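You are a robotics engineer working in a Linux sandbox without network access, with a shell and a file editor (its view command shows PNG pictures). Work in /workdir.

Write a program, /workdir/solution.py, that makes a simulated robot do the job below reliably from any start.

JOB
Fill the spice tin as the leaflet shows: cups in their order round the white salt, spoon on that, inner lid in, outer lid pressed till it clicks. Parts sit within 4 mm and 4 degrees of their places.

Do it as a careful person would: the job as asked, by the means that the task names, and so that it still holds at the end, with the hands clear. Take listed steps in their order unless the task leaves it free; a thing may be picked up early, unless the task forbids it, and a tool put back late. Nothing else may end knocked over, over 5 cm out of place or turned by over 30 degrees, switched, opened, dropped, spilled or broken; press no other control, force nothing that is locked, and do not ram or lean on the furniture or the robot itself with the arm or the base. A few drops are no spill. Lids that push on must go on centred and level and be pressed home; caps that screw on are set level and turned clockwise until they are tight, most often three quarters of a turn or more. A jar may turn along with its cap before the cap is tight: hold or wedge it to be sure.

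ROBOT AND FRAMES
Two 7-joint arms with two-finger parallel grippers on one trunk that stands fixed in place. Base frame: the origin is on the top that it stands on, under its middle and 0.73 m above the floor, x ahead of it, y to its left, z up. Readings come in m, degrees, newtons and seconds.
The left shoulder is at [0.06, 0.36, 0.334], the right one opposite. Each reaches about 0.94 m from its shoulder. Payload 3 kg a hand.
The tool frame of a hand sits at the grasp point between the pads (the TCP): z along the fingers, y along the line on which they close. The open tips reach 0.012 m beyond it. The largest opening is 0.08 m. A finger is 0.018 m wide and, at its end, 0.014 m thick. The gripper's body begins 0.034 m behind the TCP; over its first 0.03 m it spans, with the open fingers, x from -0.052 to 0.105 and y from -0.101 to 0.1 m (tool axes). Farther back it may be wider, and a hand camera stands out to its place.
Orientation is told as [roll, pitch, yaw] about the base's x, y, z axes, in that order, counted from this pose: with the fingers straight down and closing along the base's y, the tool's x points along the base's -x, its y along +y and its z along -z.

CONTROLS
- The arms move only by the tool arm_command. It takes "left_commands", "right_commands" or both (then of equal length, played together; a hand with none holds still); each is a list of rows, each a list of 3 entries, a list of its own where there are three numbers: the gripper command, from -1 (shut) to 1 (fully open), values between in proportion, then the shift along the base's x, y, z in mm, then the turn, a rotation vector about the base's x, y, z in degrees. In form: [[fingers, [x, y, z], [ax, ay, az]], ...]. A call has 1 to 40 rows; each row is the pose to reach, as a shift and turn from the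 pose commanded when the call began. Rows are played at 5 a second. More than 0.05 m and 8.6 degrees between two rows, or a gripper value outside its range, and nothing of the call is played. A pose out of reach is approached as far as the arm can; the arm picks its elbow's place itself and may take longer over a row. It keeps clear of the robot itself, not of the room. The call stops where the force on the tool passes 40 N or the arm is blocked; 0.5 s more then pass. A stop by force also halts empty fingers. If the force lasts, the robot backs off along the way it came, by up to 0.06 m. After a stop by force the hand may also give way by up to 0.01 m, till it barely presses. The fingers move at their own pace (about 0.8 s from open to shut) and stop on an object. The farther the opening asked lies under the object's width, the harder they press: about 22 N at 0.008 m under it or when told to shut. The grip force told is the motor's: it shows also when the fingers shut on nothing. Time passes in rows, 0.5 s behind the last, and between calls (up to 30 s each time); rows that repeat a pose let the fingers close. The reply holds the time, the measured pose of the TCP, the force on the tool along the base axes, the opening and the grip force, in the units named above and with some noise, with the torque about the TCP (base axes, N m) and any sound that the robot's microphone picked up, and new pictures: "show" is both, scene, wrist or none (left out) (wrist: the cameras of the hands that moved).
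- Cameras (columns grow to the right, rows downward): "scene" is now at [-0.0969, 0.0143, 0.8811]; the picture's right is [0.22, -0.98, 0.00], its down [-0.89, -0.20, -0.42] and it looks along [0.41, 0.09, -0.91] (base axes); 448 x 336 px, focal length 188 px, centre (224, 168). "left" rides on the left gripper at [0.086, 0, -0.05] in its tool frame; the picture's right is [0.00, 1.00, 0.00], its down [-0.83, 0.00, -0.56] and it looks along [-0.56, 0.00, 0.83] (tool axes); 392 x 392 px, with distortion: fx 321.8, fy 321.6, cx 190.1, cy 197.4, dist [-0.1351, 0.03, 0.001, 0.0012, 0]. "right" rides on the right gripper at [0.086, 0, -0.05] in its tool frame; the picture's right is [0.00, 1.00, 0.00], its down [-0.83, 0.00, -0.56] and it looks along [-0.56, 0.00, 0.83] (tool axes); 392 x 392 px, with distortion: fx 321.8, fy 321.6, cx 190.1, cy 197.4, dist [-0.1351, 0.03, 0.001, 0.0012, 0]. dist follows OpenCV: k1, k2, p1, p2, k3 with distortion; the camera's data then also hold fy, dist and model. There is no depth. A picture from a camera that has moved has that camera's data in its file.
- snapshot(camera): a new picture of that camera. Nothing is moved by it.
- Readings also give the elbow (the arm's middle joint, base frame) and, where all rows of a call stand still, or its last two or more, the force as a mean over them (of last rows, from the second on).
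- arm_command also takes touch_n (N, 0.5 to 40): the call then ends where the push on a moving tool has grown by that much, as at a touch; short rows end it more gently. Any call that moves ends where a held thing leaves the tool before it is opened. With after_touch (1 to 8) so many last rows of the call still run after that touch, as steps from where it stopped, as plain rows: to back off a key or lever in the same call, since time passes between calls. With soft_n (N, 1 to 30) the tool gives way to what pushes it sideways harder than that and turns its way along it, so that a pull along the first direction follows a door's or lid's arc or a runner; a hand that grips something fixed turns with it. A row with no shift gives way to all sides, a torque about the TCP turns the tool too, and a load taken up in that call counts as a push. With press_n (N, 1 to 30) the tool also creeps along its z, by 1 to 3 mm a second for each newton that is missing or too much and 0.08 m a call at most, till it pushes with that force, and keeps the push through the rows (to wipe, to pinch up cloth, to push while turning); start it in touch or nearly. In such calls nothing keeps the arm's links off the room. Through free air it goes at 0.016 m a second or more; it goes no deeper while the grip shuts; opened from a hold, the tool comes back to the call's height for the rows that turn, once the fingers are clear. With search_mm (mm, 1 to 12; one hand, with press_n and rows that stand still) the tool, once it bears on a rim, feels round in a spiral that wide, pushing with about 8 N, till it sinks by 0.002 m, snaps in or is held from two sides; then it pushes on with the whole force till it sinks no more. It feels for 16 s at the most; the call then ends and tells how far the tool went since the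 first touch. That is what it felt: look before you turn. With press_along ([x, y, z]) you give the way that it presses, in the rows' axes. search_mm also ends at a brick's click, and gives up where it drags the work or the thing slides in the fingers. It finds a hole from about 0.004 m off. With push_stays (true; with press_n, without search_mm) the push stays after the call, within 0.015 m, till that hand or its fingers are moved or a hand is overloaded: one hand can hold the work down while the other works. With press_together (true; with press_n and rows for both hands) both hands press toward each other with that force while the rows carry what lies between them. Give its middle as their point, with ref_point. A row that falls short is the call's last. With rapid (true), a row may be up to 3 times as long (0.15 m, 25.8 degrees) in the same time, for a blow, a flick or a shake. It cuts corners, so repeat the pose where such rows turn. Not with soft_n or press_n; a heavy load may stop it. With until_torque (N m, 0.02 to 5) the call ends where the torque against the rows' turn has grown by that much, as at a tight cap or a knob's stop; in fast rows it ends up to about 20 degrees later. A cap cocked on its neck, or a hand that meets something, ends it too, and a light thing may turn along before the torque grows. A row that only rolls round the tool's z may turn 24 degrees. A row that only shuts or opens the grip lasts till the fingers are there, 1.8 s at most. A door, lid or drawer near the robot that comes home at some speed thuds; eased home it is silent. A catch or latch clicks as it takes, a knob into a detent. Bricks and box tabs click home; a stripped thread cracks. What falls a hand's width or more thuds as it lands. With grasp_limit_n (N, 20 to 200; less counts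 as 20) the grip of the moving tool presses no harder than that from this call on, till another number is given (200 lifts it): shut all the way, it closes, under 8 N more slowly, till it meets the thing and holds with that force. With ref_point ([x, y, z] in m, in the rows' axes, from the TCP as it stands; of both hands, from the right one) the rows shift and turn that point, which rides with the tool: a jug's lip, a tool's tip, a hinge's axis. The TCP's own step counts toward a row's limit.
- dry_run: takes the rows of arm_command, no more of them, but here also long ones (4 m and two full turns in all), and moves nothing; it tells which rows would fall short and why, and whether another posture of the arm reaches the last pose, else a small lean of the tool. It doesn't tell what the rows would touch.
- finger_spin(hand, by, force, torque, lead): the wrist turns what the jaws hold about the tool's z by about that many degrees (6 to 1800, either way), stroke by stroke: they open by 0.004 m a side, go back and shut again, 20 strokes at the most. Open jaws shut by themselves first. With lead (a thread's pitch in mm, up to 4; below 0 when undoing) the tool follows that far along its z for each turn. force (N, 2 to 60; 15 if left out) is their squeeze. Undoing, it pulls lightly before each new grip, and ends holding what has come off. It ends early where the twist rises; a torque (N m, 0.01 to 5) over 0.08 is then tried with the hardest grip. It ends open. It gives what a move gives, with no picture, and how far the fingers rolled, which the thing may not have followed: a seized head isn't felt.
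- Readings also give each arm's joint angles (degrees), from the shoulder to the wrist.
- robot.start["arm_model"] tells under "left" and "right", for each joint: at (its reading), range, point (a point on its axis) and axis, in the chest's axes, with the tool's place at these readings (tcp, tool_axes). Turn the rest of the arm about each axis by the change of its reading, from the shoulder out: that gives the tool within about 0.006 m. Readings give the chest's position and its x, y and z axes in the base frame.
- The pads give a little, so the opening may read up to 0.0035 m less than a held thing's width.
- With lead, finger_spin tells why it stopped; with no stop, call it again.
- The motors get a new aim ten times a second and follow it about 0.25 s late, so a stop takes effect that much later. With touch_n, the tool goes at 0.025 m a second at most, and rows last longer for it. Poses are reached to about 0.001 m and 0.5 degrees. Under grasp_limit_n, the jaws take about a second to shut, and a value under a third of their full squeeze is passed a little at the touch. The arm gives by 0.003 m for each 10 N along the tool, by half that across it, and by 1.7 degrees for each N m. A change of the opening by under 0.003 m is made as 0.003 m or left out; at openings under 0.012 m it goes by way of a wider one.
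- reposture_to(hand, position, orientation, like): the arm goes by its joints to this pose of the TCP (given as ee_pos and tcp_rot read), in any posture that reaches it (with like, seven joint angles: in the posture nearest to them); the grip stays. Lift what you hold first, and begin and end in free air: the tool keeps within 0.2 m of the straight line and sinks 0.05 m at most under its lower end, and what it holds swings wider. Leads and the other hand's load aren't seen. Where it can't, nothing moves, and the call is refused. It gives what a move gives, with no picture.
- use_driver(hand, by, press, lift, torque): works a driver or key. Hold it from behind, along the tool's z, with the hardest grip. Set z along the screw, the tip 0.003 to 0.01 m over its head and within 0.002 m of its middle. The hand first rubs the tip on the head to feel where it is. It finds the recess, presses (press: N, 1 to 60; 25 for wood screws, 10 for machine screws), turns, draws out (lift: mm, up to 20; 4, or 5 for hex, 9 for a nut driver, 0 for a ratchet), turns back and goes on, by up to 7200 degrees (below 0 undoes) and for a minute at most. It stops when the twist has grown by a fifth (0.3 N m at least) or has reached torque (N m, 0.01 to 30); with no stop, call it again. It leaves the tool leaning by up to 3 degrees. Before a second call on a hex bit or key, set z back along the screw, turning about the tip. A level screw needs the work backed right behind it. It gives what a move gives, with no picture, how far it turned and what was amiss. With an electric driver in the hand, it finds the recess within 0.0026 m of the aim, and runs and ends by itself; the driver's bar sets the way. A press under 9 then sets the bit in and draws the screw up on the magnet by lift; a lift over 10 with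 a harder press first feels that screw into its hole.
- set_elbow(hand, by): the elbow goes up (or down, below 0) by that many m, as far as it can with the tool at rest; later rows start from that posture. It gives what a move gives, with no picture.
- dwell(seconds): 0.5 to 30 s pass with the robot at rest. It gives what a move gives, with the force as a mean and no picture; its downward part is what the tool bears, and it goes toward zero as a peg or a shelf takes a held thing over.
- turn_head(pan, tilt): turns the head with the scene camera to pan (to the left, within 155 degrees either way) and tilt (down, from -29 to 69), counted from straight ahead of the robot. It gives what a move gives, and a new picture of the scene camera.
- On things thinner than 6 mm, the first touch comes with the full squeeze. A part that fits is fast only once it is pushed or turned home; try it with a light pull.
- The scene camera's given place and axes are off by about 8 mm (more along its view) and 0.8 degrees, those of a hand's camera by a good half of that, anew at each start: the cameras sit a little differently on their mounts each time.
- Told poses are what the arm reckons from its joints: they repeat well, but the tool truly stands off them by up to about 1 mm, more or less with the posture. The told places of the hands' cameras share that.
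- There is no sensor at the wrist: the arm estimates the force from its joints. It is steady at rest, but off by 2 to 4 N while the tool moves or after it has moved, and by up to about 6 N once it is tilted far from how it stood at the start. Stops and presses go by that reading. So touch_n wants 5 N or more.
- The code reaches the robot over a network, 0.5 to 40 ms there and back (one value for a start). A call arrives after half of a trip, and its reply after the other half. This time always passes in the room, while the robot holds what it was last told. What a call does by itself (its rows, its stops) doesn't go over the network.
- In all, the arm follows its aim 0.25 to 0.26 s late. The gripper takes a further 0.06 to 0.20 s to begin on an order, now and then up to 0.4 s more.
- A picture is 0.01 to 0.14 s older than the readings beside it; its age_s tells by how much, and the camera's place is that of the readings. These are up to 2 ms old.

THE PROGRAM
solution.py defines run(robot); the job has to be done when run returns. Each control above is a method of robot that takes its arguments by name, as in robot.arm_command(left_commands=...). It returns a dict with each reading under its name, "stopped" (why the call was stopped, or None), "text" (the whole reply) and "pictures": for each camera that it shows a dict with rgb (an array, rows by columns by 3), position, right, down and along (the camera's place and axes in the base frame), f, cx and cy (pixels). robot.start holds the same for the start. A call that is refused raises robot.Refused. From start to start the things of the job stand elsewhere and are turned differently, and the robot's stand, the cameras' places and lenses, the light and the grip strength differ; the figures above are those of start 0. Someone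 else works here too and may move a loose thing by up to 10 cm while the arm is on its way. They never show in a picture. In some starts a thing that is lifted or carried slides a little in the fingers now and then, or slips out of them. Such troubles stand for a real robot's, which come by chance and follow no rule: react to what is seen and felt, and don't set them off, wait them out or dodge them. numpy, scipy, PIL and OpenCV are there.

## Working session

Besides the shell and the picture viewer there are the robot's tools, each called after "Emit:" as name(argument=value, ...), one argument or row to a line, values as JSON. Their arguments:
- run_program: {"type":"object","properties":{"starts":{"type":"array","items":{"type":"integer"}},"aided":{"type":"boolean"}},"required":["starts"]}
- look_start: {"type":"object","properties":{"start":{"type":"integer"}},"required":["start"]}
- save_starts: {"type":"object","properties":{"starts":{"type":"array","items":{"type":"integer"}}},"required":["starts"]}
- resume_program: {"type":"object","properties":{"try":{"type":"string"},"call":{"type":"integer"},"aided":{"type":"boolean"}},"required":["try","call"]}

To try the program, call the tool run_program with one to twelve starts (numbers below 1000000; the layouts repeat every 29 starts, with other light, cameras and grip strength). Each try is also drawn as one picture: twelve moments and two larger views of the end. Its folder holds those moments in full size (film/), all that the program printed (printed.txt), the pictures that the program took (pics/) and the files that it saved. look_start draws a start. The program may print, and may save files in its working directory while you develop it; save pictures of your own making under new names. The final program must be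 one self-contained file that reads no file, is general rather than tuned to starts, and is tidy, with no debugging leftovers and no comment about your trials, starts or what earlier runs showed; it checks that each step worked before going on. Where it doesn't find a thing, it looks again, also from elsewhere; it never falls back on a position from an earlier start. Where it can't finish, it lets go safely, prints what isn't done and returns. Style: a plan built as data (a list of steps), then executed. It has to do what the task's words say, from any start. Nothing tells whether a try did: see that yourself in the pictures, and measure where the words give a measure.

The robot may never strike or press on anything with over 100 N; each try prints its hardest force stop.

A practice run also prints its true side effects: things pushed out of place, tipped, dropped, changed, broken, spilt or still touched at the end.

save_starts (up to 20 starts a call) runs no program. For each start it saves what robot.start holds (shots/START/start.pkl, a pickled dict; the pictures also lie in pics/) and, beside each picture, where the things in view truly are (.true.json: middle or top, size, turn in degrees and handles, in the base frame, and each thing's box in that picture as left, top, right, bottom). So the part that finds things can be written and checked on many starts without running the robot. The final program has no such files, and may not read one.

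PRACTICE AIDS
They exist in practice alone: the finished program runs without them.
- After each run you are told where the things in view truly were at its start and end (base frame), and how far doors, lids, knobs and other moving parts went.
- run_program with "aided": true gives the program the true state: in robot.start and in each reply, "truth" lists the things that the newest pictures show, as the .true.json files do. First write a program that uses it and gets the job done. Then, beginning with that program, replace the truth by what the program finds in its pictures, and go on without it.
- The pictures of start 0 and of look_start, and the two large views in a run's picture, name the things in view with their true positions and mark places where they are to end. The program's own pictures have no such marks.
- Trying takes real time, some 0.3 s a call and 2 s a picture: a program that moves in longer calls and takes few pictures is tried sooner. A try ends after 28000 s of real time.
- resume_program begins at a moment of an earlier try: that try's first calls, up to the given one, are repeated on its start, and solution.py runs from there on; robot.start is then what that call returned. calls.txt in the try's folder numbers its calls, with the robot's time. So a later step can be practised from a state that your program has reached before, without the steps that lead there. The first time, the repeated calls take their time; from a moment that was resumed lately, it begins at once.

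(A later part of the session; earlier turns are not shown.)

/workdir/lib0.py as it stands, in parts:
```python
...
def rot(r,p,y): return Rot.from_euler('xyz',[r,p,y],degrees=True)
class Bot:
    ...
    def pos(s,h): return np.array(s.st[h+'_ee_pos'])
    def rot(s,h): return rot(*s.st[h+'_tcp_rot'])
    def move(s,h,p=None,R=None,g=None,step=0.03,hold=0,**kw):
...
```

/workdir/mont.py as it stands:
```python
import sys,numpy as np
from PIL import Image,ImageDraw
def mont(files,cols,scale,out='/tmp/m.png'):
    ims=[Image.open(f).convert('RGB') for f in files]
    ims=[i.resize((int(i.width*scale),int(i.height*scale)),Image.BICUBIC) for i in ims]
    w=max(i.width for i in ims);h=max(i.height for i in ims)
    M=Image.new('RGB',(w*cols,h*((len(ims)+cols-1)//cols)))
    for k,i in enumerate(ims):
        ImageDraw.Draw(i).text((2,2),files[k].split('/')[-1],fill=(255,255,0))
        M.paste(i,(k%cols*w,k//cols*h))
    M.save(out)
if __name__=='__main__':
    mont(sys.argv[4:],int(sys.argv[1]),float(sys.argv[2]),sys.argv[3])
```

View /tmp/m.png

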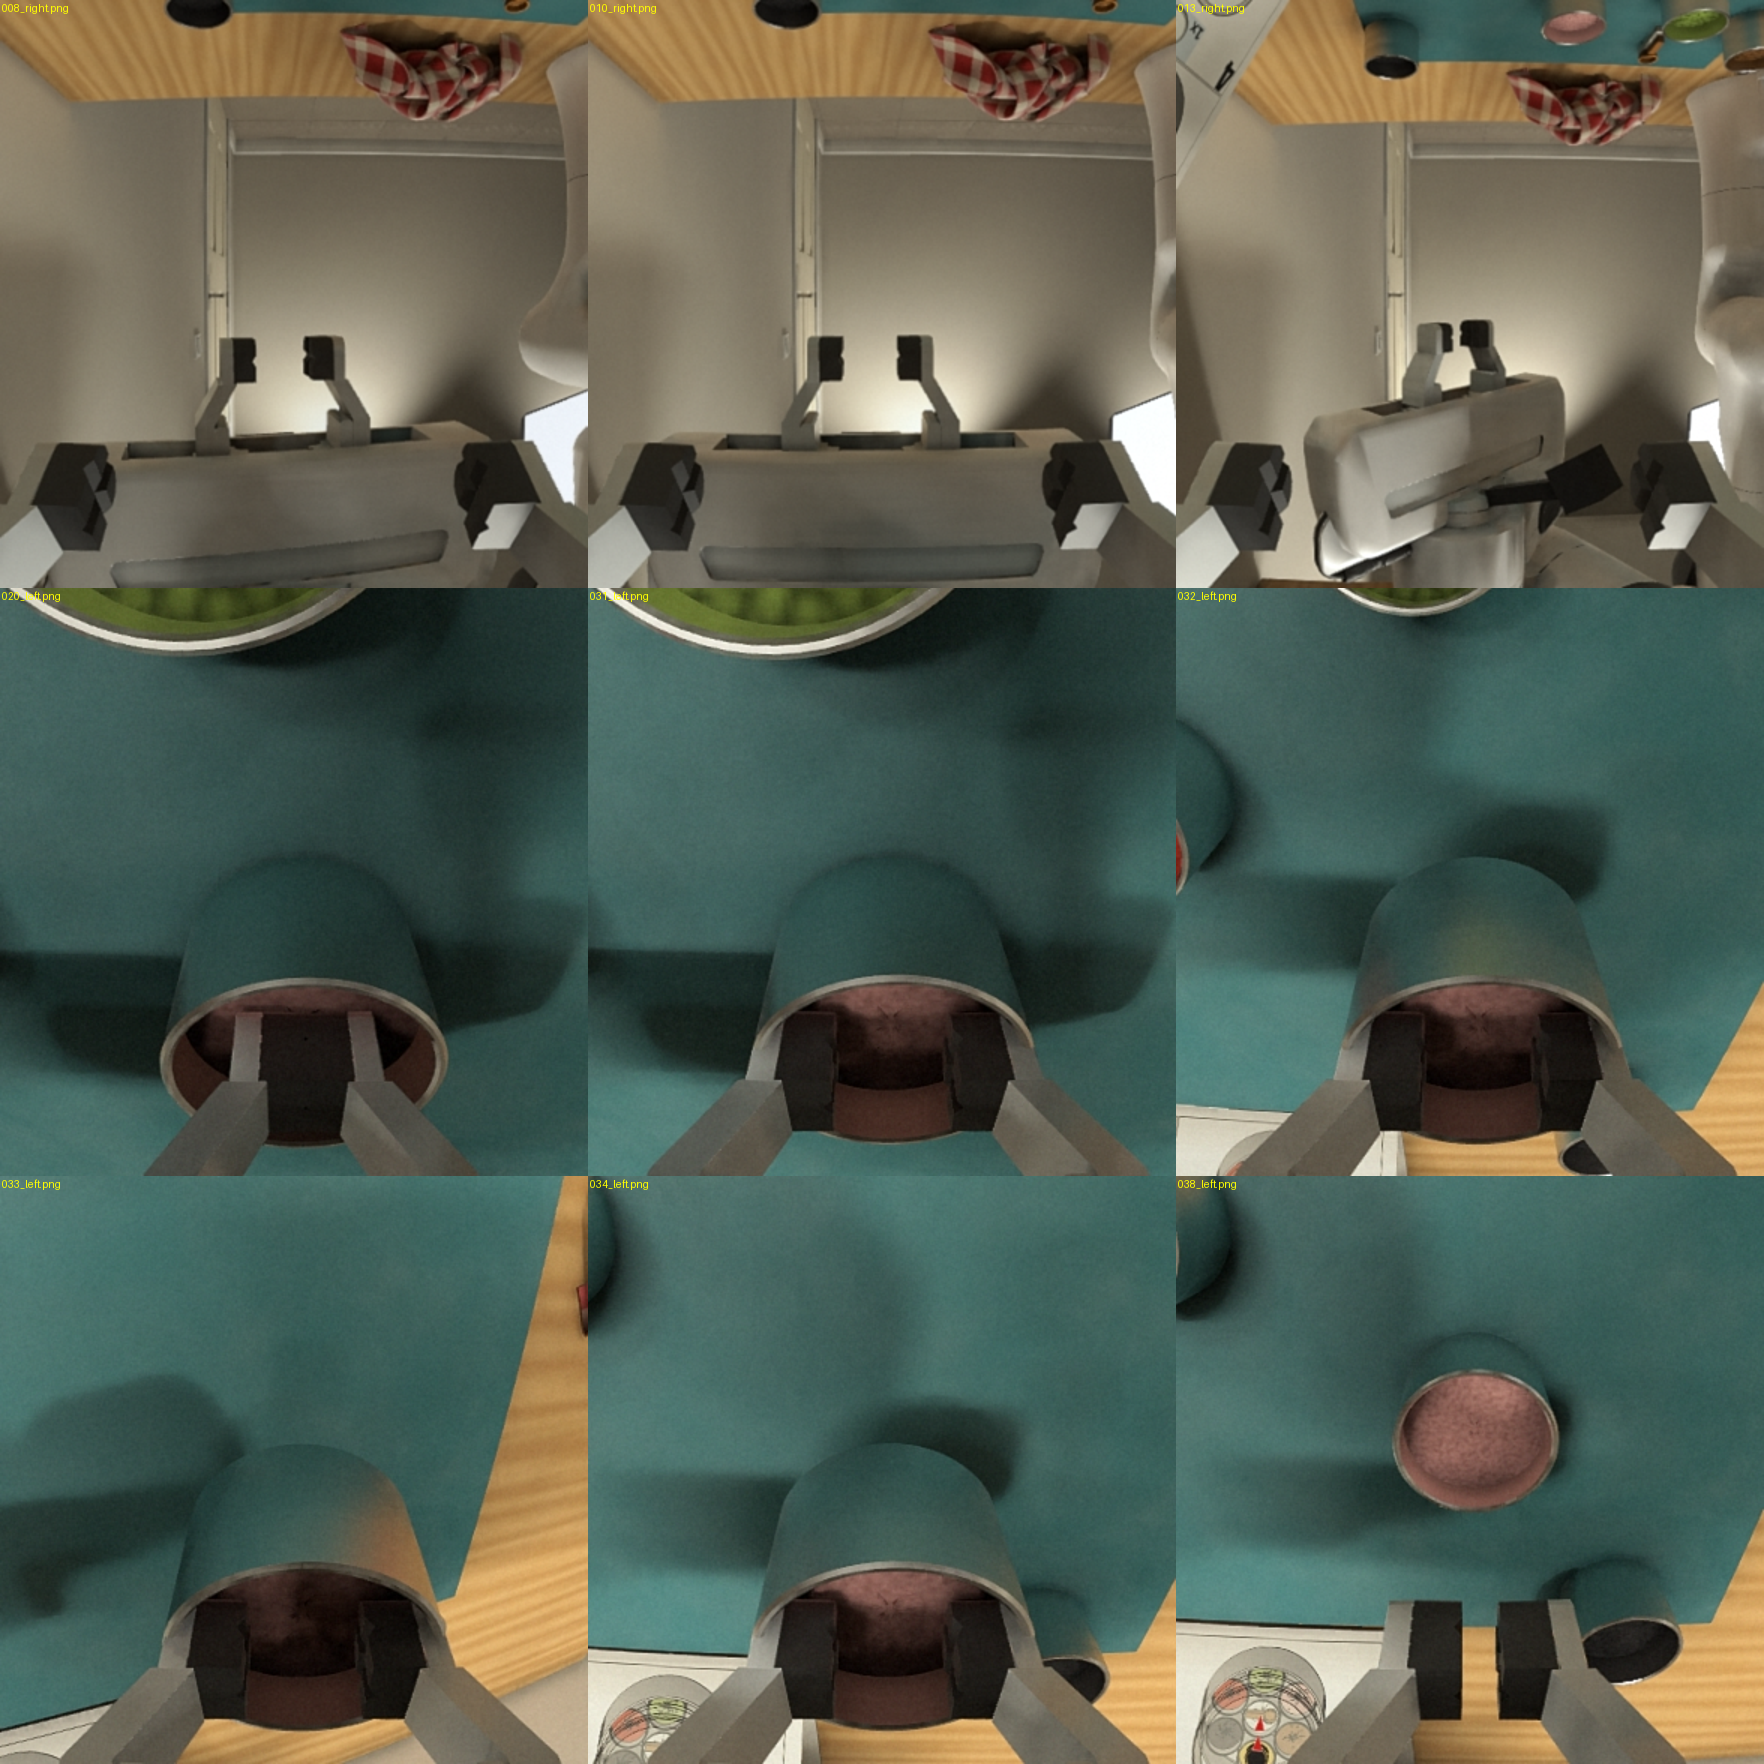

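```bash
cd /workdir; cat > kin.py <<'E'
import numpy as np,pickle
from scipy.spatial.transform import Rotation as Rot
from scipy.optimize import least_squares
st=pickle.load(open('/workdir/shots/0/start.pkl','rb'))
def rod(a,t):
    K=np.array([[0,-a[2],a[1]],[a[2],0,-a[0]],[-a[1],a[0],0]]);return np.eye(3)+np.sin(t)*K+(1-np.cos(t))*K@K
def fk(h,q):
    m=st['arm_model'][h];R=np.eye(3);t=np.array(st['chest position']);pts=[];ax=[]
    for i in range(7):
        a=np.array(m['axis'][i]);a/=np.linalg.norm(a);p=np.array(m['point'][i])
        pts.append(R@p+t);ax.append(R@a)
        Q=rod(a,np.radians(q[i]-m['at'][i]));t=t+R@(p-Q@p);R=R@Q
    return R@m['tcp']+t,R@np.array(m['tool_axes']).T,np.array(pts),np.array(ax)
if __name__=='__main__':
    for h in('left','right'):
        p,R,pts,ax=fk(h,[0]*7);print(h,p.round(3),R.round(2),pts.round(3),ax.round(2),sep='\n')
    rng=np.random.default_rng(0)
    lim=np.array(st['arm_model']['right']['range'])
    for r in(0.28,0.25,0.22,0.2,0.18,0.15):
      for z in (0.04,0.15):
        sols=[]
        for k in range(40):
            def f(q):
                p,R,_,_=fk('right',q);return np.r_[p-[0.06+r,-0.36,z],0.3*R[:2,2],0.3*(R[2,2]+1),(q[3]-150)*1e-6]
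            s=least_squares(f,rng.uniform(lim[:,0],lim[:,1]),bounds=(lim[:,0]+1,lim[:,1]-1),max_nfev=60)
            if s.cost<1e-8: sols.append(np.r_[s.x[:6],fk('right',s.x)[2][3]*1000].round().astype(int))
        print(r,z,len(sols));[print('   ',s) for s in sols[:3]]
E
python3 kin.py
cat lib0.py > solution.py; cat >> solution.py <<'E'
def run(robot):
    b=Bot(robot)
    for p,t in((0,20),(-60,25),(-120,25),(60,25),(120,25),(-70,60)):
        robot.turn_head(pan=p,tilt=t)
E
```

```text
left
[-0.028  0.36   1.241]
[[ 1.  0.  0.]
 [-0.  1.  0.]
 [-0. -0.  1.]]
[[ 0.06   0.36   0.334]
 [ 0.06   0.36   0.334]
 [ 0.06   0.36   0.65 ]
 [ 0.143  0.36   0.65 ]
 [ 0.06   0.36   1.034]
 [ 0.06   0.36   1.034]
 [-0.028  0.36   1.141]]
[[ 0.  0. -1.]
 [ 0.  1.  0.]
 [-0.  0. -1.]
 [ 0.  1. -0.]
 [-0. -0. -1.]
 [ 0.  1. -0.]
 [-0. -0. -1.]]
right
[-0.028 -0.36   1.241]
[[ 1. -0.  0.]
 [ 0.  1. -0.]
 [-0.  0.  1.]]
[[ 0.06  -0.36   0.334]
 [ 0.06  -0.36   0.334]
 [ 0.06  -0.36   0.65 ]
 [ 0.142 -0.36   0.65 ]
 [ 0.06  -0.36   1.034]
 [ 0.06  -0.36   1.034]
 [-0.028 -0.36   1.141]]
[[ 0.  0.  1.]
 [ 0.  1.  0.]
 [-0.  0.  1.]
 [-0.  1. -0.]
 [ 0. -0.  1.]
 [-0.  1.  0.]
 [ 0. -0.  1.]]Traceback (most recent call last):
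  File "/workdir/kin.py", line 25, in <module>
    s=least_squares(f,rng.uniform(lim[:,0],lim[:,1]),bounds=(lim[:,0]+1,lim[:,1]-1),max_nfev=60)
    return func(*args, **kwargs)
    raise ValueError("Initial guess is outside of provided bounds")
ValueError: Initial guess is outside of provided bounds
```

Emit:
run_program(
  starts=[0],
  aided=true,
)

```text
start 0: the program ran to its end; ended at 13 s after 6 calls; force stops 0; side effects: none; picture: runs/006_start0/film.png
truly, at the start (base frame, m): spice tin middle [0.346, 0.08, 0.047], turned -90.0 degrees; salt cup middle [0.501, 0.394, 0.031], turned 127.0 degrees; turmeric cup middle [0.198, 0.274, 0.031], turned -130.0 degrees; nigella cup middle [0.332, 0.425, 0.031], turned 52.0 degrees; chilli cup middle [0.49, 0.167, 0.031], turned -26.0 degrees; rock salt cup middle [0.191, 0.068, 0.031], turned 35.0 degrees; cumin cup middle [0.341, 0.315, 0.031], turned -90.0 degrees; inner lid middle [0.443, -0.112, 0.023], turned -90.0 degrees; glass-topped lid middle [0.207, -0.162, 0.031], turned -149.0 degrees; red towel middle [0.271, 0.578, 0.025], its own corners [[0.364, 0.506, 0.001], [0.257, 0.598, 0.001], [0.221, 0.512, 0.001], [0.352, 0.622, 0.001]], 21% lying open
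truly, at the end (base frame, m): spice tin middle [0.346, 0.08, 0.047], turned -90.0 degrees; salt cup middle [0.501, 0.394, 0.031], turned 127.0 degrees; chilli cup middle [0.49, 0.167, 0.031], turned -26.0 degrees; rock salt cup middle [0.191, 0.068, 0.031], turned 35.0 degrees; cumin cup middle [0.341, 0.315, 0.031], turned -90.0 degrees; inner lid middle [0.443, -0.112, 0.023], turned -90.0 degrees; glass-topped lid middle [0.207, -0.162, 0.031], turned -149.0 degrees; red towel middle [0.271, 0.578, 0.025], its own corners [[0.364, 0.506, 0.001], [0.257, 0.598, 0.001], [0.221, 0.512, 0.001], [0.352, 0.622, 0.001]], 21% lying open
```

```bash
cd /workdir; python3 mont.py 3 1.3 /tmp/m.png $(ls runs/006_start0/pics/*.png | grep -v 000_); sed -i 's/rng.uniform(lim\[:,0\],lim\[:,1\])/rng.uniform(lim[:,0]+2,lim[:,1]-2)/' kin.py; python3 kin.py | tail -n +38
```

```text
 [ 0. -0.  1.]]
0.28 0.04 30
    [  69  -74 -108  166 -104   70   23 -679  396]
    [   3    9    7  173   33   -2  190 -344  633]
    [ -91   33   66  165  -90   30  131 -563  580]
0.28 0.15 35
    [-118   98   94  170  -87   99  -14 -676  296]
    [  47  -43  -64  173  -58   46  -16 -548  590]
    [119  91 -96 170  85  92 -19 -43 336]
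0.25 0.04 34
    [  12   19  -23  153 -143  -12  236 -355  609]
    [124  90 -66 173 114  87 -56 -56 303]
    [-111  -15  135  169   88   11  165 -253  624]
0.25 0.15 8
    [ -89  -14   80  153 -154  -32  140 -298  644]
    [  94    9 -100  152 -162  -30  139 -319  648]
    [  94    9 -100  152 -163  -30  139 -321  648]
0.22 0.04 28
    [  57   11  -31  171   98    6  168 -275  630]
    [ -83  -25  115  173   99   22  115 -189  607]
    [   2   11   19  168  105   -4  197 -327  629]
0.22 0.15 13
    [  61  -10  -54  158  163  -29  115 -400  653]
    [  66  -12  -58  158  160  -30  115 -409  652]
    [ 117   11 -124  158 -161  -29  115 -316  653]
0.2 0.04 25
    [  -1   15    8  159  163   -7  219 -352  619]
    [   0   13  -16  163 -139   -5  210 -382  623]
    [  -1   14   15  162  143   -6  212 -341  623]
0.2 0.15 9
    [-131   12  138  161  163  -29   98 -401  656]
    [  64  -17  -53  163  153  -30  100 -429  651]
    [  50  -12  -43  161  162  -29   98 -403  656]
0.18 0.04 34
    [ -50   10   22  173 -118    4  167 -437  633]
    [-130  -10  157  173  117    4  167 -282  633]
    [ 130  -10 -157  173 -118    4  167 -438  633]
0.18 0.15 10
    [  50  -17  -41  166  157  -29   81 -419  655]
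    [-116   22  130  167  147  -32   86 -452  646]
    [-130   17  139  166  157  -29   81 -419  655]
0.15 0.04 23
    [   8   11    2  168  162   -1  198 -337  629]
    [  36    9  -11  173  137    3  174 -297  633]
    [ -36    9   11  173 -137    3  174 -423  633]
0.15 0.15 11
    [-136   22  148  171  156  -30   53 -428  653]
    [ -34  -19   25  170 -163  -28   51 -312  657]
    [ -34  -19   25  170 -163  -28   51 -312  657]
```

View /tmp/m.png

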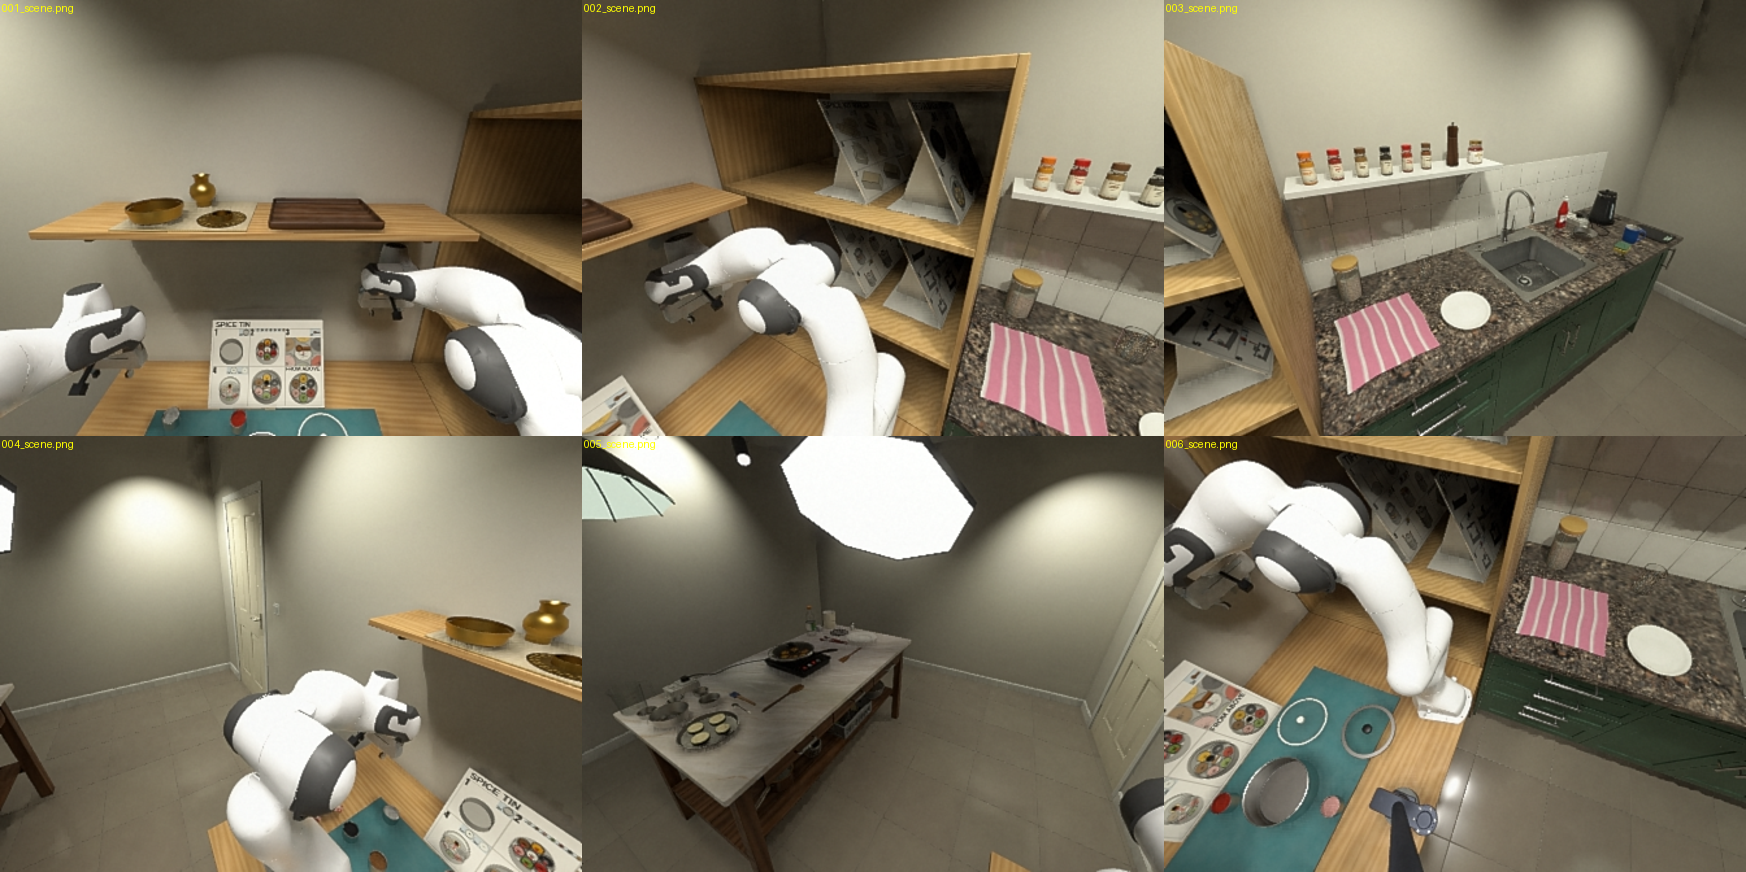

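```bash
cd /workdir; cat lib0.py > solution.py; cat >> solution.py <<'E'
import time
def code(r):
    t=r['text']
    if 'every row' in t: return '.'
    for k,c in(('other arm','O'),("robot's body",'B'),('joint 4','4'),('joint 7','7'),('joint 6','6'),('joint 5','5'),('joint 2','2'),('joint 1','1'),('joint 3','3'),('itself','S')):
        if k in t: return c
    M.add(t[:150]);return '?'
M=set()
def sweep(b,h,ys,xs,yaws):
    print(h,b.st[h+'_joint angles'],'yaws',yaws,'xs',xs)
    for y in ys:
        line=''
        for yaw in yaws:
            for x in xs:
                rv=(rot(0,0,yaw)*b.rot(h).inv()).as_rotvec(degrees=True).tolist()
                p=np.array([x,y,0.048])
                line+=code(b.r.dry_run(**{h+'_commands':[[1,((p+[0,0,0.09]-b.pos(h))*1000).tolist(),rv],[1,((p-b.pos(h))*1000).tolist(),rv]]}))
            line+='  '
        print('%5.2f'%y,line)
def run(robot):
    b=Bot(robot)
    b.move('left',[0.35,0.7,0.35],rot(0,0,45))
    b.move('left',[0.0,0.85,0.35],rot(0,0,90))
    print(b.st['left_joint angles'])
    b.move('right',[0.4,0.0,0.25],rot(0,0,45))
    t=time.time()
    sweep(b,'right',[0.45,0.42,0.39,0.35,0.3,0.25,0.2,0.1,0,-0.08,-0.16],[0.14,0.18,0.22,0.26,0.32,0.4],[0,90,170])
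    print(time.time()-t)
    b.move('right',[0.55,-0.42,0.42],rot(0,0,0))
    print(b.st['right_joint angles'])
    robot.turn_head(pan=0,tilt=65)
    b.move('left',[0.35,0.7,0.35],rot(0,0,45))
    b.move('left',[0.45,0.35,0.25],rot(0,0,0))
    b.move('left',[0.4,0.0,0.25],rot(0,0,-45))
    sweep(b,'left',[0.5,0.4,0.3,0.2,0.1,0,-0.1,-0.2,-0.3,-0.36,-0.41],[0.14,0.2,0.26,0.3,0.33,0.36],[0,-90])
    for m in M: print(m)
E
```

```text
(no output)
```

Emit:
run_program(
  starts=[0],
  aided=true,
)

```text
start 0: the program ran to its end; ended at 27 s after 338 calls; force stops 0; side effects: none; picture: runs/007_start0/film.png
truly, at the start (base frame, m): spice tin middle [0.346, 0.08, 0.047], turned -90.0 degrees; salt cup middle [0.501, 0.394, 0.031], turned 127.0 degrees; turmeric cup middle [0.198, 0.274, 0.031], turned -130.0 degrees; nigella cup middle [0.332, 0.425, 0.031], turned 52.0 degrees; chilli cup middle [0.49, 0.167, 0.031], turned -26.0 degrees; rock salt cup middle [0.191, 0.068, 0.031], turned 35.0 degrees; cumin cup middle [0.341, 0.315, 0.031], turned -90.0 degrees; inner lid middle [0.443, -0.112, 0.023], turned -90.0 degrees; glass-topped lid middle [0.207, -0.162, 0.031], turned -149.0 degrees; red towel middle [0.271, 0.578, 0.025], its own corners [[0.364, 0.506, 0.001], [0.257, 0.598, 0.001], [0.221, 0.512, 0.001], [0.352, 0.622, 0.001]], 21% lying open
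truly, at the end (base frame, m): spice tin middle [0.346, 0.08, 0.047], turned -90.0 degrees; salt cup middle [0.501, 0.394, 0.031], turned 127.0 degrees; turmeric cup middle [0.198, 0.274, 0.031], turned -130.0 degrees; nigella cup middle [0.332, 0.425, 0.031], turned 52.0 degrees; chilli cup middle [0.49, 0.167, 0.031], turned -26.0 degrees; fennel cup middle [0.189, 0.366, 0.031], turned 54.0 degrees; rock salt cup middle [0.191, 0.068, 0.031], turned 35.0 degrees; cumin cup middle [0.341, 0.315, 0.031], turned -90.0 degrees; inner lid middle [0.443, -0.112, 0.023], turned -90.0 degrees; glass-topped lid middle [0.207, -0.162, 0.031], turned -149.0 degrees; teal styling board middle [0.351, 0.08, 0.006], turned -90.0 degrees; spice tin leaflet middle [0.646, 0.08, 0.133], turned -90.0 degrees
] open 0.0799 0.1 stopped in row 15 (right hand): the arm was blocked; the commanded pose is now the measured one
[2.3, -16.9, -0.1, 128.5, 0.0, 68.5, -6.4]
left -> [0.35 0.7  0.35] got [0.3503, 0.6995, 0.3498] [0.1, 0.0, 45.1] F [-0.5, -1.4, 0.2] open 0.0799 0.0 None
left -> [0.45 0.35 0.25] got [0.4494, 0.3498, 0.2497] [-0.1, 0.2, 0.0] F [-0.6, 1.1, 0.4] open 0.0799 0.0 None
left -> [0.4  0.   0.25] got [0.4, 0.0, 0.2501] [0.1, 0.0, -45.2] F [-1.1, 0.8, 0.2] open 0.0799 0.0 None
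left [13.4, -3.3, 33.2, 134.9, 2.3, 47.8, -0.3] yaws [0, -90] xs [0.14, 0.2, 0.26, 0.3, 0.33, 0.36]
 0.50 2BBB..  2BBB..  
 0.40 22BB..  22BB..  
 0.30 224B..  2244..  
 0.20 444...  444...  
 0.10 ......  ......  
 0.00 ......  ......  
-0.10 ......  ......  
-0.20 B.....  ......  
-0.30 OOB...  OO....  
-0.36 OOB...  OOB...  
-0.41 OOO.??  OOO.??  
right hand would fall short: row 1, 2 (row 1: the arm is stretched; short by 0.019 m and 6.0 degrees; no clear posture reaches the last pose from here
right hand would fall short: row 1, 2 (row 1: the arm is stretched; short by 0.082 m and 22.0 degrees; no clear posture reaches the last pose from her
right hand would fall short: row 1, 2 (row 1: the arm is stretched; short by 0.05 m and 14.0 degrees; no clear posture reaches the last pose from here
right hand would fall short: row 1, 2 (row 1: the arm is stretched; short by 0.018 m and 2.0 degrees; no clear posture reaches the last pose from here
left hand would fall short: row 1, 2 (row 1: the arm is stretched; short by 0.021 m and 2.0 degrees; no clear posture reaches the last pose from here;
right hand would fall short: row 1, 2 (row 1: the arm is stretched; short by 0.019 m and 2.0 degrees; no clear posture reaches the last pose from here
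right hand would fall short: row 1, 2 (row 1: the arm is stretched; short by 0.049 m and 5.0 degrees; no clear posture reaches the last pose from here
right hand would fall short: row 1, 2 (row 1: the arm is stretched; short by 0.05 m and 5.0 degrees; no clear posture reaches the last pose from here)
right hand would fall short: row 1, 2 (row 1: the arm is stretched; short by 0.082 m and 8.0 degrees; no clear posture reaches the last pose from here
right hand would fall short: row 1, 2 (row 1: the arm is stretched; short by 0.081 m and 8.0 degrees; no clear posture reaches the last pose from here
left hand would fall short: row 1, 2 (row 1: the arm is stretched; short by 0.009 m and 1.0 degrees; no clear posture reaches the last pose from here;
```

```bash
cd /workdir; head -19 runs/007_start0/printed.txt; python3 - <<'E'
import json,numpy as np,pickle
def ray(p,u,v): return np.array(p['along'])+np.array(p['right'])*(u-p['cx'])/p['f']+np.array(p['down'])*(v-p['cy'])/p['f']
p=json.load(open('runs/006_start0/pics/006_scene.json'))
for u,v in((1490-1164,665-436),(1290-1164,615-436)):
    d=ray(p,u/1.3,v/1.3);print(np.array(p['position'])-d*p['position'][2]/d[2])
p=json.load(open('runs/006_start0/pics/001_scene.json'))
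for u,v in((412,361),):
    d=ray(p,u/1.3,v/1.3);print(np.array(p['position'])-d*p['position'][2]/d[2])
# wall shelf front-left corner
A=[];B=[]
for n,(u,v) in(('001',(30,236)),('004',(370,622-436))):
    p=json.load(open(f'runs/006_start0/pics/{n}_scene.json'));d=ray(p,u/1.3,v/1.3);d/=np.linalg.norm(d);print(p['position'],d)
p=json.load(open('runs/006_start0/pics/001_scene.json'));d=ray(p,478/1.3,238/1.3);print(np.array(p['position'])+d*(-0.58-p['position'][1])/d[1])
E
```

```text
left -> [0.35 0.7  0.35] got [0.349, 0.7005, 0.3502] [-0.2, 0.0, 45.0] F [1.3, -0.7, 1.4] open 0.0799 0.0 None
left -> [0.   0.85 0.35] got [0.0003, 0.8498, 0.3496] [0.1, 0.1, 90.1] F [0.5, -0.6, 1.4] open 0.0799 0.0 None
[-60.2, -12.2, -34.8, 127.1, -7.8, 63.3, -0.8]
right -> [0.4  0.   0.25] got [0.3997, -0.0, 0.2497] [-0.2, -0.1, 45.0] F [0.4, -3.4, 0.6] open 0.0799 0.0 None
right [23.3, -3.0, 23.4, 135.0, 1.3, 47.7, 0.7] yaws [0, 90, 170] xs [0.14, 0.18, 0.22, 0.26, 0.32, 0.4]
 0.45 OOOOO?  OOOOO?  OOOOO?  
 0.42 OOOOO?  OOOOO?  OOOOO?  
 0.39 OOOOO?  OOOOO?  OOOOO?  
 0.35 OOOOO.  OOOO..  OOOO..  
 0.30 OOOO..  OOO...  OOO...  
 0.25 OO....  OO....  OOO...  
 0.20 B.....  ......  B.....  
 0.10 ......  ......  ......  
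 0.00 ......  ......  ......  
-0.08 ......  ......  ......  
-0.16 444...  444...  222...  
74.09858059883118
right -> [ 0.55 -0.42  0.42] got [0.5216, -0.3426, 0.3885] [0.1, 0.1, 8.6] F [-1.4, -1.1, 2.2] open 0.0799 0.1 stopped in row 15 (right hand): the arm was blocked; the commanded pose is now the measured one
[2.3, -16.9, -0.1, 128.5, 0.0, 68.5, -6.4]
[-0.10930535 -0.55305063  0.        ]
[ 0.83228939 -0.4864602   0.        ]
[ 0.7334639  -0.52638277  0.        ]
[-0.057, 0.0001, 0.951] [ 0.62344053  0.72998599 -0.28007562]
[-0.1093, 0.088, 0.9421] [ 0.71724665  0.63525344 -0.28637443]
[ 0.63740018 -0.58        0.63305822]
```

View /workdir/runs/007_start0/film.png

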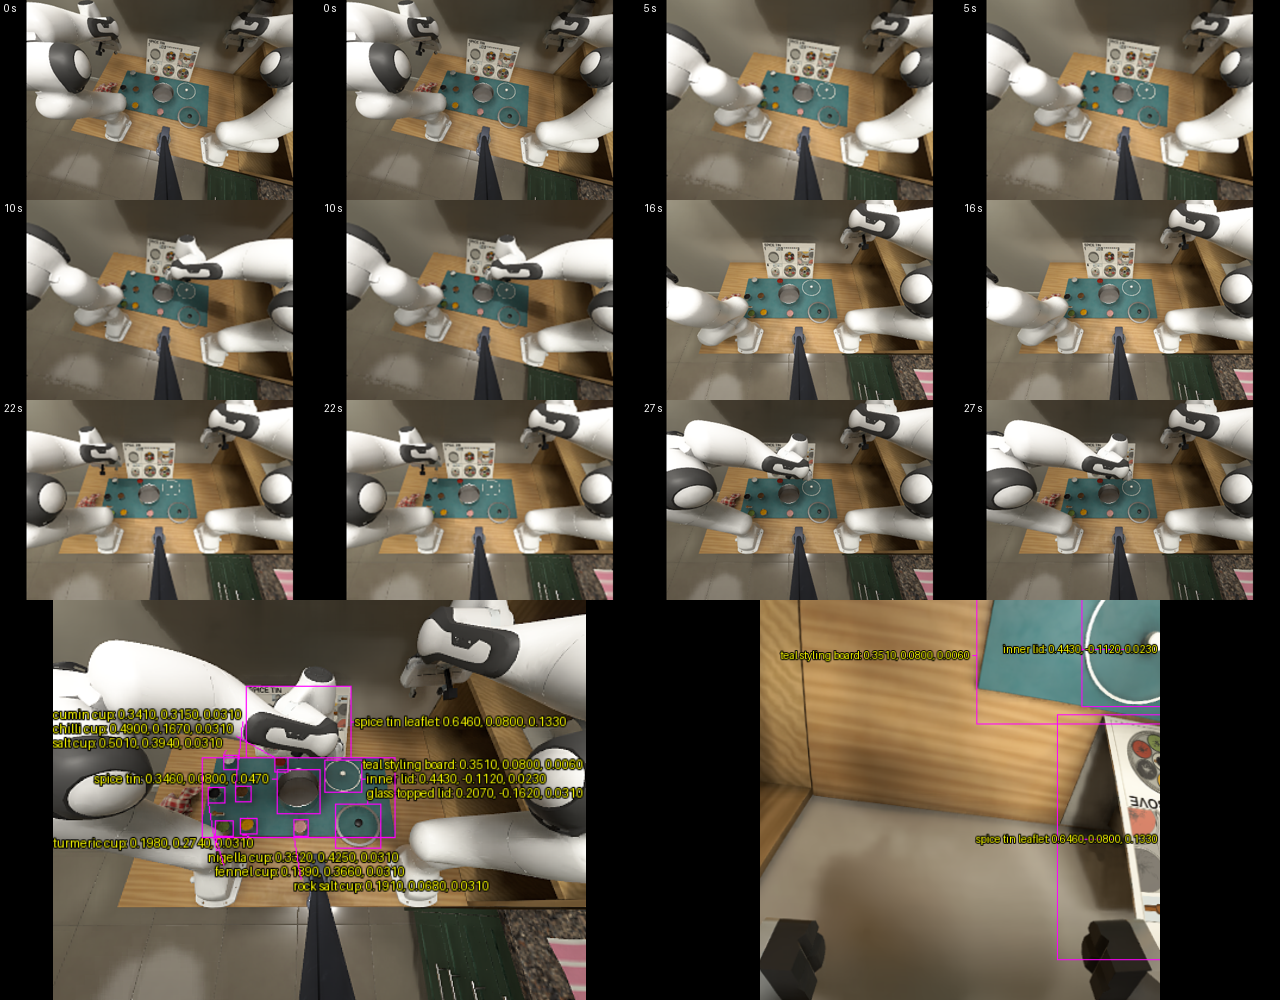

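```bash
cd /workdir; cat lib0.py > solution.py; cat >> solution.py <<'E'
import re
def code(r):
    t=r['text']
    if 'every row' in t: return '   .    '
    m=re.search(r'\(row (\d+).*short by ([\d.]+)',t)
    alt='*' if 'another posture' in t else ' '
    for k,c in(('other arm','O'),("robot's body",'B'),('joint 4','4'),('joint 7','7'),('joint 6','6'),('joint 5','5'),('joint 2','2'),('joint 1','1'),('joint 3','3'),('itself','S'),('stretched','L')):
        if k in t: return '%s:%s%03d%s '%(m.group(1),c,float(m.group(2))*1000,alt)
    return t
def test(b,h,p,az,lean,spin):
    # back of the hand leans towards azimuth az
    R=rot(0,0,az)*rot(0,lean,0)*rot(0,0,spin)
    u=np.array([np.cos(np.radians(az)),np.sin(np.radians(az)),0])
    rows=[]
    for q in (np.array(p)+u*0.1+[0,0,0.07],np.array(p)+u*0.05*np.sin(np.radians(lean))+[0,0,0.05*np.cos(np.radians(lean))],np.array(p)):
        rows.append([1,((q-b.pos(h))*1000).tolist(),(R*b.rot(h).inv()).as_rotvec(degrees=True).tolist()])
    return code(b.r.dry_run(**{h+'_commands':rows}))
def run(robot):
    b=Bot(robot)
    b.move('left',[0.45,0.36,0.2])
    for p in ([0.189,0.366,0.045],[0.163,0.281,0.045],[0.251,0.405,0.032],[0.28,0.31,0.045]):
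        a0=np.degrees(np.arctan2(p[1]-0.36,p[0]-0.06))
        print('left',p)
        for da in (0,-40):
            print('  az%4d'%(a0+da),' '.join(test(b,'left',p,a0+da,l,0) for l in (10,20,30,40,50,60,75)))
    b.move('left',[0.35,0.6,0.3],rot(0,0,30))
    print(robot.reposture_to(hand='left',position=[0.2,0.82,0.3],orientation=[0,0,70],like=[0,0,-70,120,0,60,0])['text'])
    b.st=robot.dwell(seconds=0.5)
    b.move('right',[0.4,0.0,0.25],rot(0,0,45))
    robot.turn_head(pan=20,tilt=65)
    for p in ([0.189,0.366,0.045],[0.163,0.281,0.045],[0.251,0.405,0.032],[0.28,0.31,0.045]):
        print('right',p)
        for az,sp in ((0,0),(0,180),(-45,0),(-45,180),(-80,180)):
            print('  az%4d %3d'%(az,sp),' '.join(test(b,'right',p,az,l,sp) for l in (0,15,30,45,60)))
E
```

```text
(no output)
```

Emit:
run_program(
  starts=[0],
  aided=true,
)

```text
start 0: the program ran to its end; ended at 15 s after 162 calls; force stops 0; side effects: none; picture: runs/008_start0/film.png
truly, at the start (base frame, m): spice tin middle [0.346, 0.08, 0.047], turned -90.0 degrees; salt cup middle [0.501, 0.394, 0.031], turned 127.0 degrees; turmeric cup middle [0.198, 0.274, 0.031], turned -130.0 degrees; nigella cup middle [0.332, 0.425, 0.031], turned 52.0 degrees; chilli cup middle [0.49, 0.167, 0.031], turned -26.0 degrees; rock salt cup middle [0.191, 0.068, 0.031], turned 35.0 degrees; cumin cup middle [0.341, 0.315, 0.031], turned -90.0 degrees; inner lid middle [0.443, -0.112, 0.023], turned -90.0 degrees; glass-topped lid middle [0.207, -0.162, 0.031], turned -149.0 degrees; red towel middle [0.271, 0.578, 0.025], its own corners [[0.364, 0.506, 0.001], [0.257, 0.598, 0.001], [0.221, 0.512, 0.001], [0.352, 0.622, 0.001]], 21% lying open
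truly, at the end (base frame, m): spice tin middle [0.346, 0.08, 0.047], turned -90.0 degrees; salt cup middle [0.501, 0.394, 0.031], turned 127.0 degrees; turmeric cup middle [0.198, 0.274, 0.031], turned -130.0 degrees; nigella cup middle [0.332, 0.425, 0.031], turned 52.0 degrees; chilli cup middle [0.49, 0.167, 0.031], turned -26.0 degrees; rock salt cup middle [0.191, 0.068, 0.031], turned 35.0 degrees; cumin cup middle [0.341, 0.315, 0.031], turned -90.0 degrees; inner lid middle [0.443, -0.112, 0.023], turned -90.0 degrees; glass-topped lid middle [0.207, -0.162, 0.031], turned -149.0 degrees; teal styling board middle [0.351, 0.08, 0.006], turned -90.0 degrees; spice tin leaflet middle [0.646, 0.08, 0.133], turned -90.0 degrees; red towel middle [0.271, 0.578, 0.025], its own corners [[0.364, 0.506, 0.001], [0.257, 0.598, 0.001], [0.221, 0.512, 0.001], [0.352, 0.622, 0.001]], 21% lying open
     .        .        .        .        .        .    
  az -26 2:4034*     .        .        .        .        .        .    
left [0.28, 0.31, 0.045]
  az -12    .        .        .        .        .        .        .    
  az -52 3:B006*     .        .        .        .        .        .    
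left -> [0.35 0.6  0.3 ] got [0.3493, 0.6001, 0.3008] [-0.3, 0.0, 29.8] F [0.2, -1.0, 0.4] open 0.0799 0.0 None
time: 7.3
left_ee_pos: [0.1996, 0.82, 0.3001]
left_tcp_rot: [0.0, 0.0, 70.1]
left_force: [0.6, 2.3, -0.4]
left_ft_torque: [-0.17, 0.18, 0.07]
left_opening: 0.0799
left_grip_force: 0.0
left_joint angles: [-9.9, -19.2, -60.4, 133.5, -19.7, 57.8, 11.9]
left_elbow: [-0.0169, 0.4189, 0.646]
right_ee_pos: [0.6945, -0.3599, 0.306]
right_tcp_rot: [0.0, 0.0, 0.0]
right_force: [-0.1, -0.5, 0.1]
right_ft_torque: [0.07, -0.06, 0.03]
right_opening: 0.0799
right_grip_force: 0.0
right_joint angles: [0.0, 16.1, 0.0, 101.0, 0.0, 62.9, 0.0]
right_elbow: [0.2271, -0.36, 0.6153]
chest position: [-0.0, -0.0001, 0.3339]
chest axes: [[1.0, 0.0001, 0.0], [-0.0001, 1.0, 0.0], [0.0, 0.0, 1.0]]
head pan, tilt: [12.8, 65.3]
right -> [0.4  0.   0.25] got [0.3995, 0.0004, 0.2506] [-0.1, -0.2, 45.1] F [-0.2, -3.8, 1.4] open 0.0799 0.1 None
right [0.189, 0.366, 0.045]
  az   0   0 2:O079   2:O031   3:B020   1:L023   1:L057  
  az   0 180 2:O068   3:B044      .     1:L013*  1:L029  
  az -45   0 1:O017   2:O067   2:O010   3:B033   3:B027  
  az -45 180 2:O067   2:O032   3:B044   3:B032   3:B027  
  az -80 180 1:O004   2:B076   2:B056   2:B041   2:B036  
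right [0.163, 0.281, 0.045]
  az   0   0 2:B042   3:B037   3:B022   3:B016   3:B014  
  az   0 180 2:O045   2:O018   3:B022   3:B016   3:B014  
  az -45   0 2:O072   2:O022   3:B020   3:B008      .    
  az -45 180 2:O028   3:B051      .        .        .    
  az -80 180 2:O052   2:B006   3:B034   3:B026   3:B022  
right [0.251, 0.405, 0.032]
  az   0   0 1:L013   1:L039   1:L070   1:L100   1:L130  
  az   0 180 1:L013*  1:L033   1:L051   1:L065   1:L077  
  az -45   0 2:O054      .        .        .        .    
  az -45 180 2:O020*     .        .        .        .    
  az -80 180 2:O067   2:B038   2:B013   3:B036   3:B019  
right [0.28, 0.31, 0.045]
  az   0   0    .        .        .     1:L022*  1:L056* 
  az   0 180    .        .        .     1:L013*  1:L030* 
  az -45   0    .        .        .        .        .    
  az -45 180    .        .        .        .        .    
  az -80 180    .        .        .        .        .
```

```bash
cd /workdir; head -28 $(ls -d runs/*_start0 | tail -1)/printed.txt
```

```text
left -> [0.45 0.36 0.2 ] got [0.45, 0.3601, 0.1998] [0.1, 0.0, 0.0] F [-0.4, -1.0, 0.2] open 0.0799 0.0 None
left [0.189, 0.366, 0.045]
  az   2 2:4095   2:B049   3:B041   3:4013      .        .        .    
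  az -37 1:4021   2:4063   2:B016   3:B025   3:B022   3:B019   3:B016  
left [0.163, 0.281, 0.045]
  az -37 2:4089   2:4039   3:B020   3:B013      .        .        .    
  az -77 1:2084   2:2054   2:2004   3:B025   3:B022   3:B019   3:B017  
left [0.251, 0.405, 0.032]
  az  13 2:4018*     .        .        .        .        .        .    
  az -26 2:4034*     .        .        .        .        .        .    
left [0.28, 0.31, 0.045]
  az -12    .        .        .        .        .        .        .    
  az -52 3:B006*     .        .        .        .        .        .    
left -> [0.35 0.6  0.3 ] got [0.3493, 0.6001, 0.3008] [-0.3, 0.0, 29.8] F [0.2, -1.0, 0.4] open 0.0799 0.0 None
time: 7.3
left_ee_pos: [0.1996, 0.82, 0.3001]
left_tcp_rot: [0.0, 0.0, 70.1]
left_force: [0.6, 2.3, -0.4]
left_ft_torque: [-0.17, 0.18, 0.07]
left_opening: 0.0799
left_grip_force: 0.0
left_joint angles: [-9.9, -19.2, -60.4, 133.5, -19.7, 57.8, 11.9]
left_elbow: [-0.0169, 0.4189, 0.646]
right_ee_pos: [0.6945, -0.3599, 0.306]
right_tcp_rot: [0.0, 0.0, 0.0]
right_force: [-0.1, -0.5, 0.1]
right_ft_torque: [0.07, -0.06, 0.03]
right_opening: 0.0799
```

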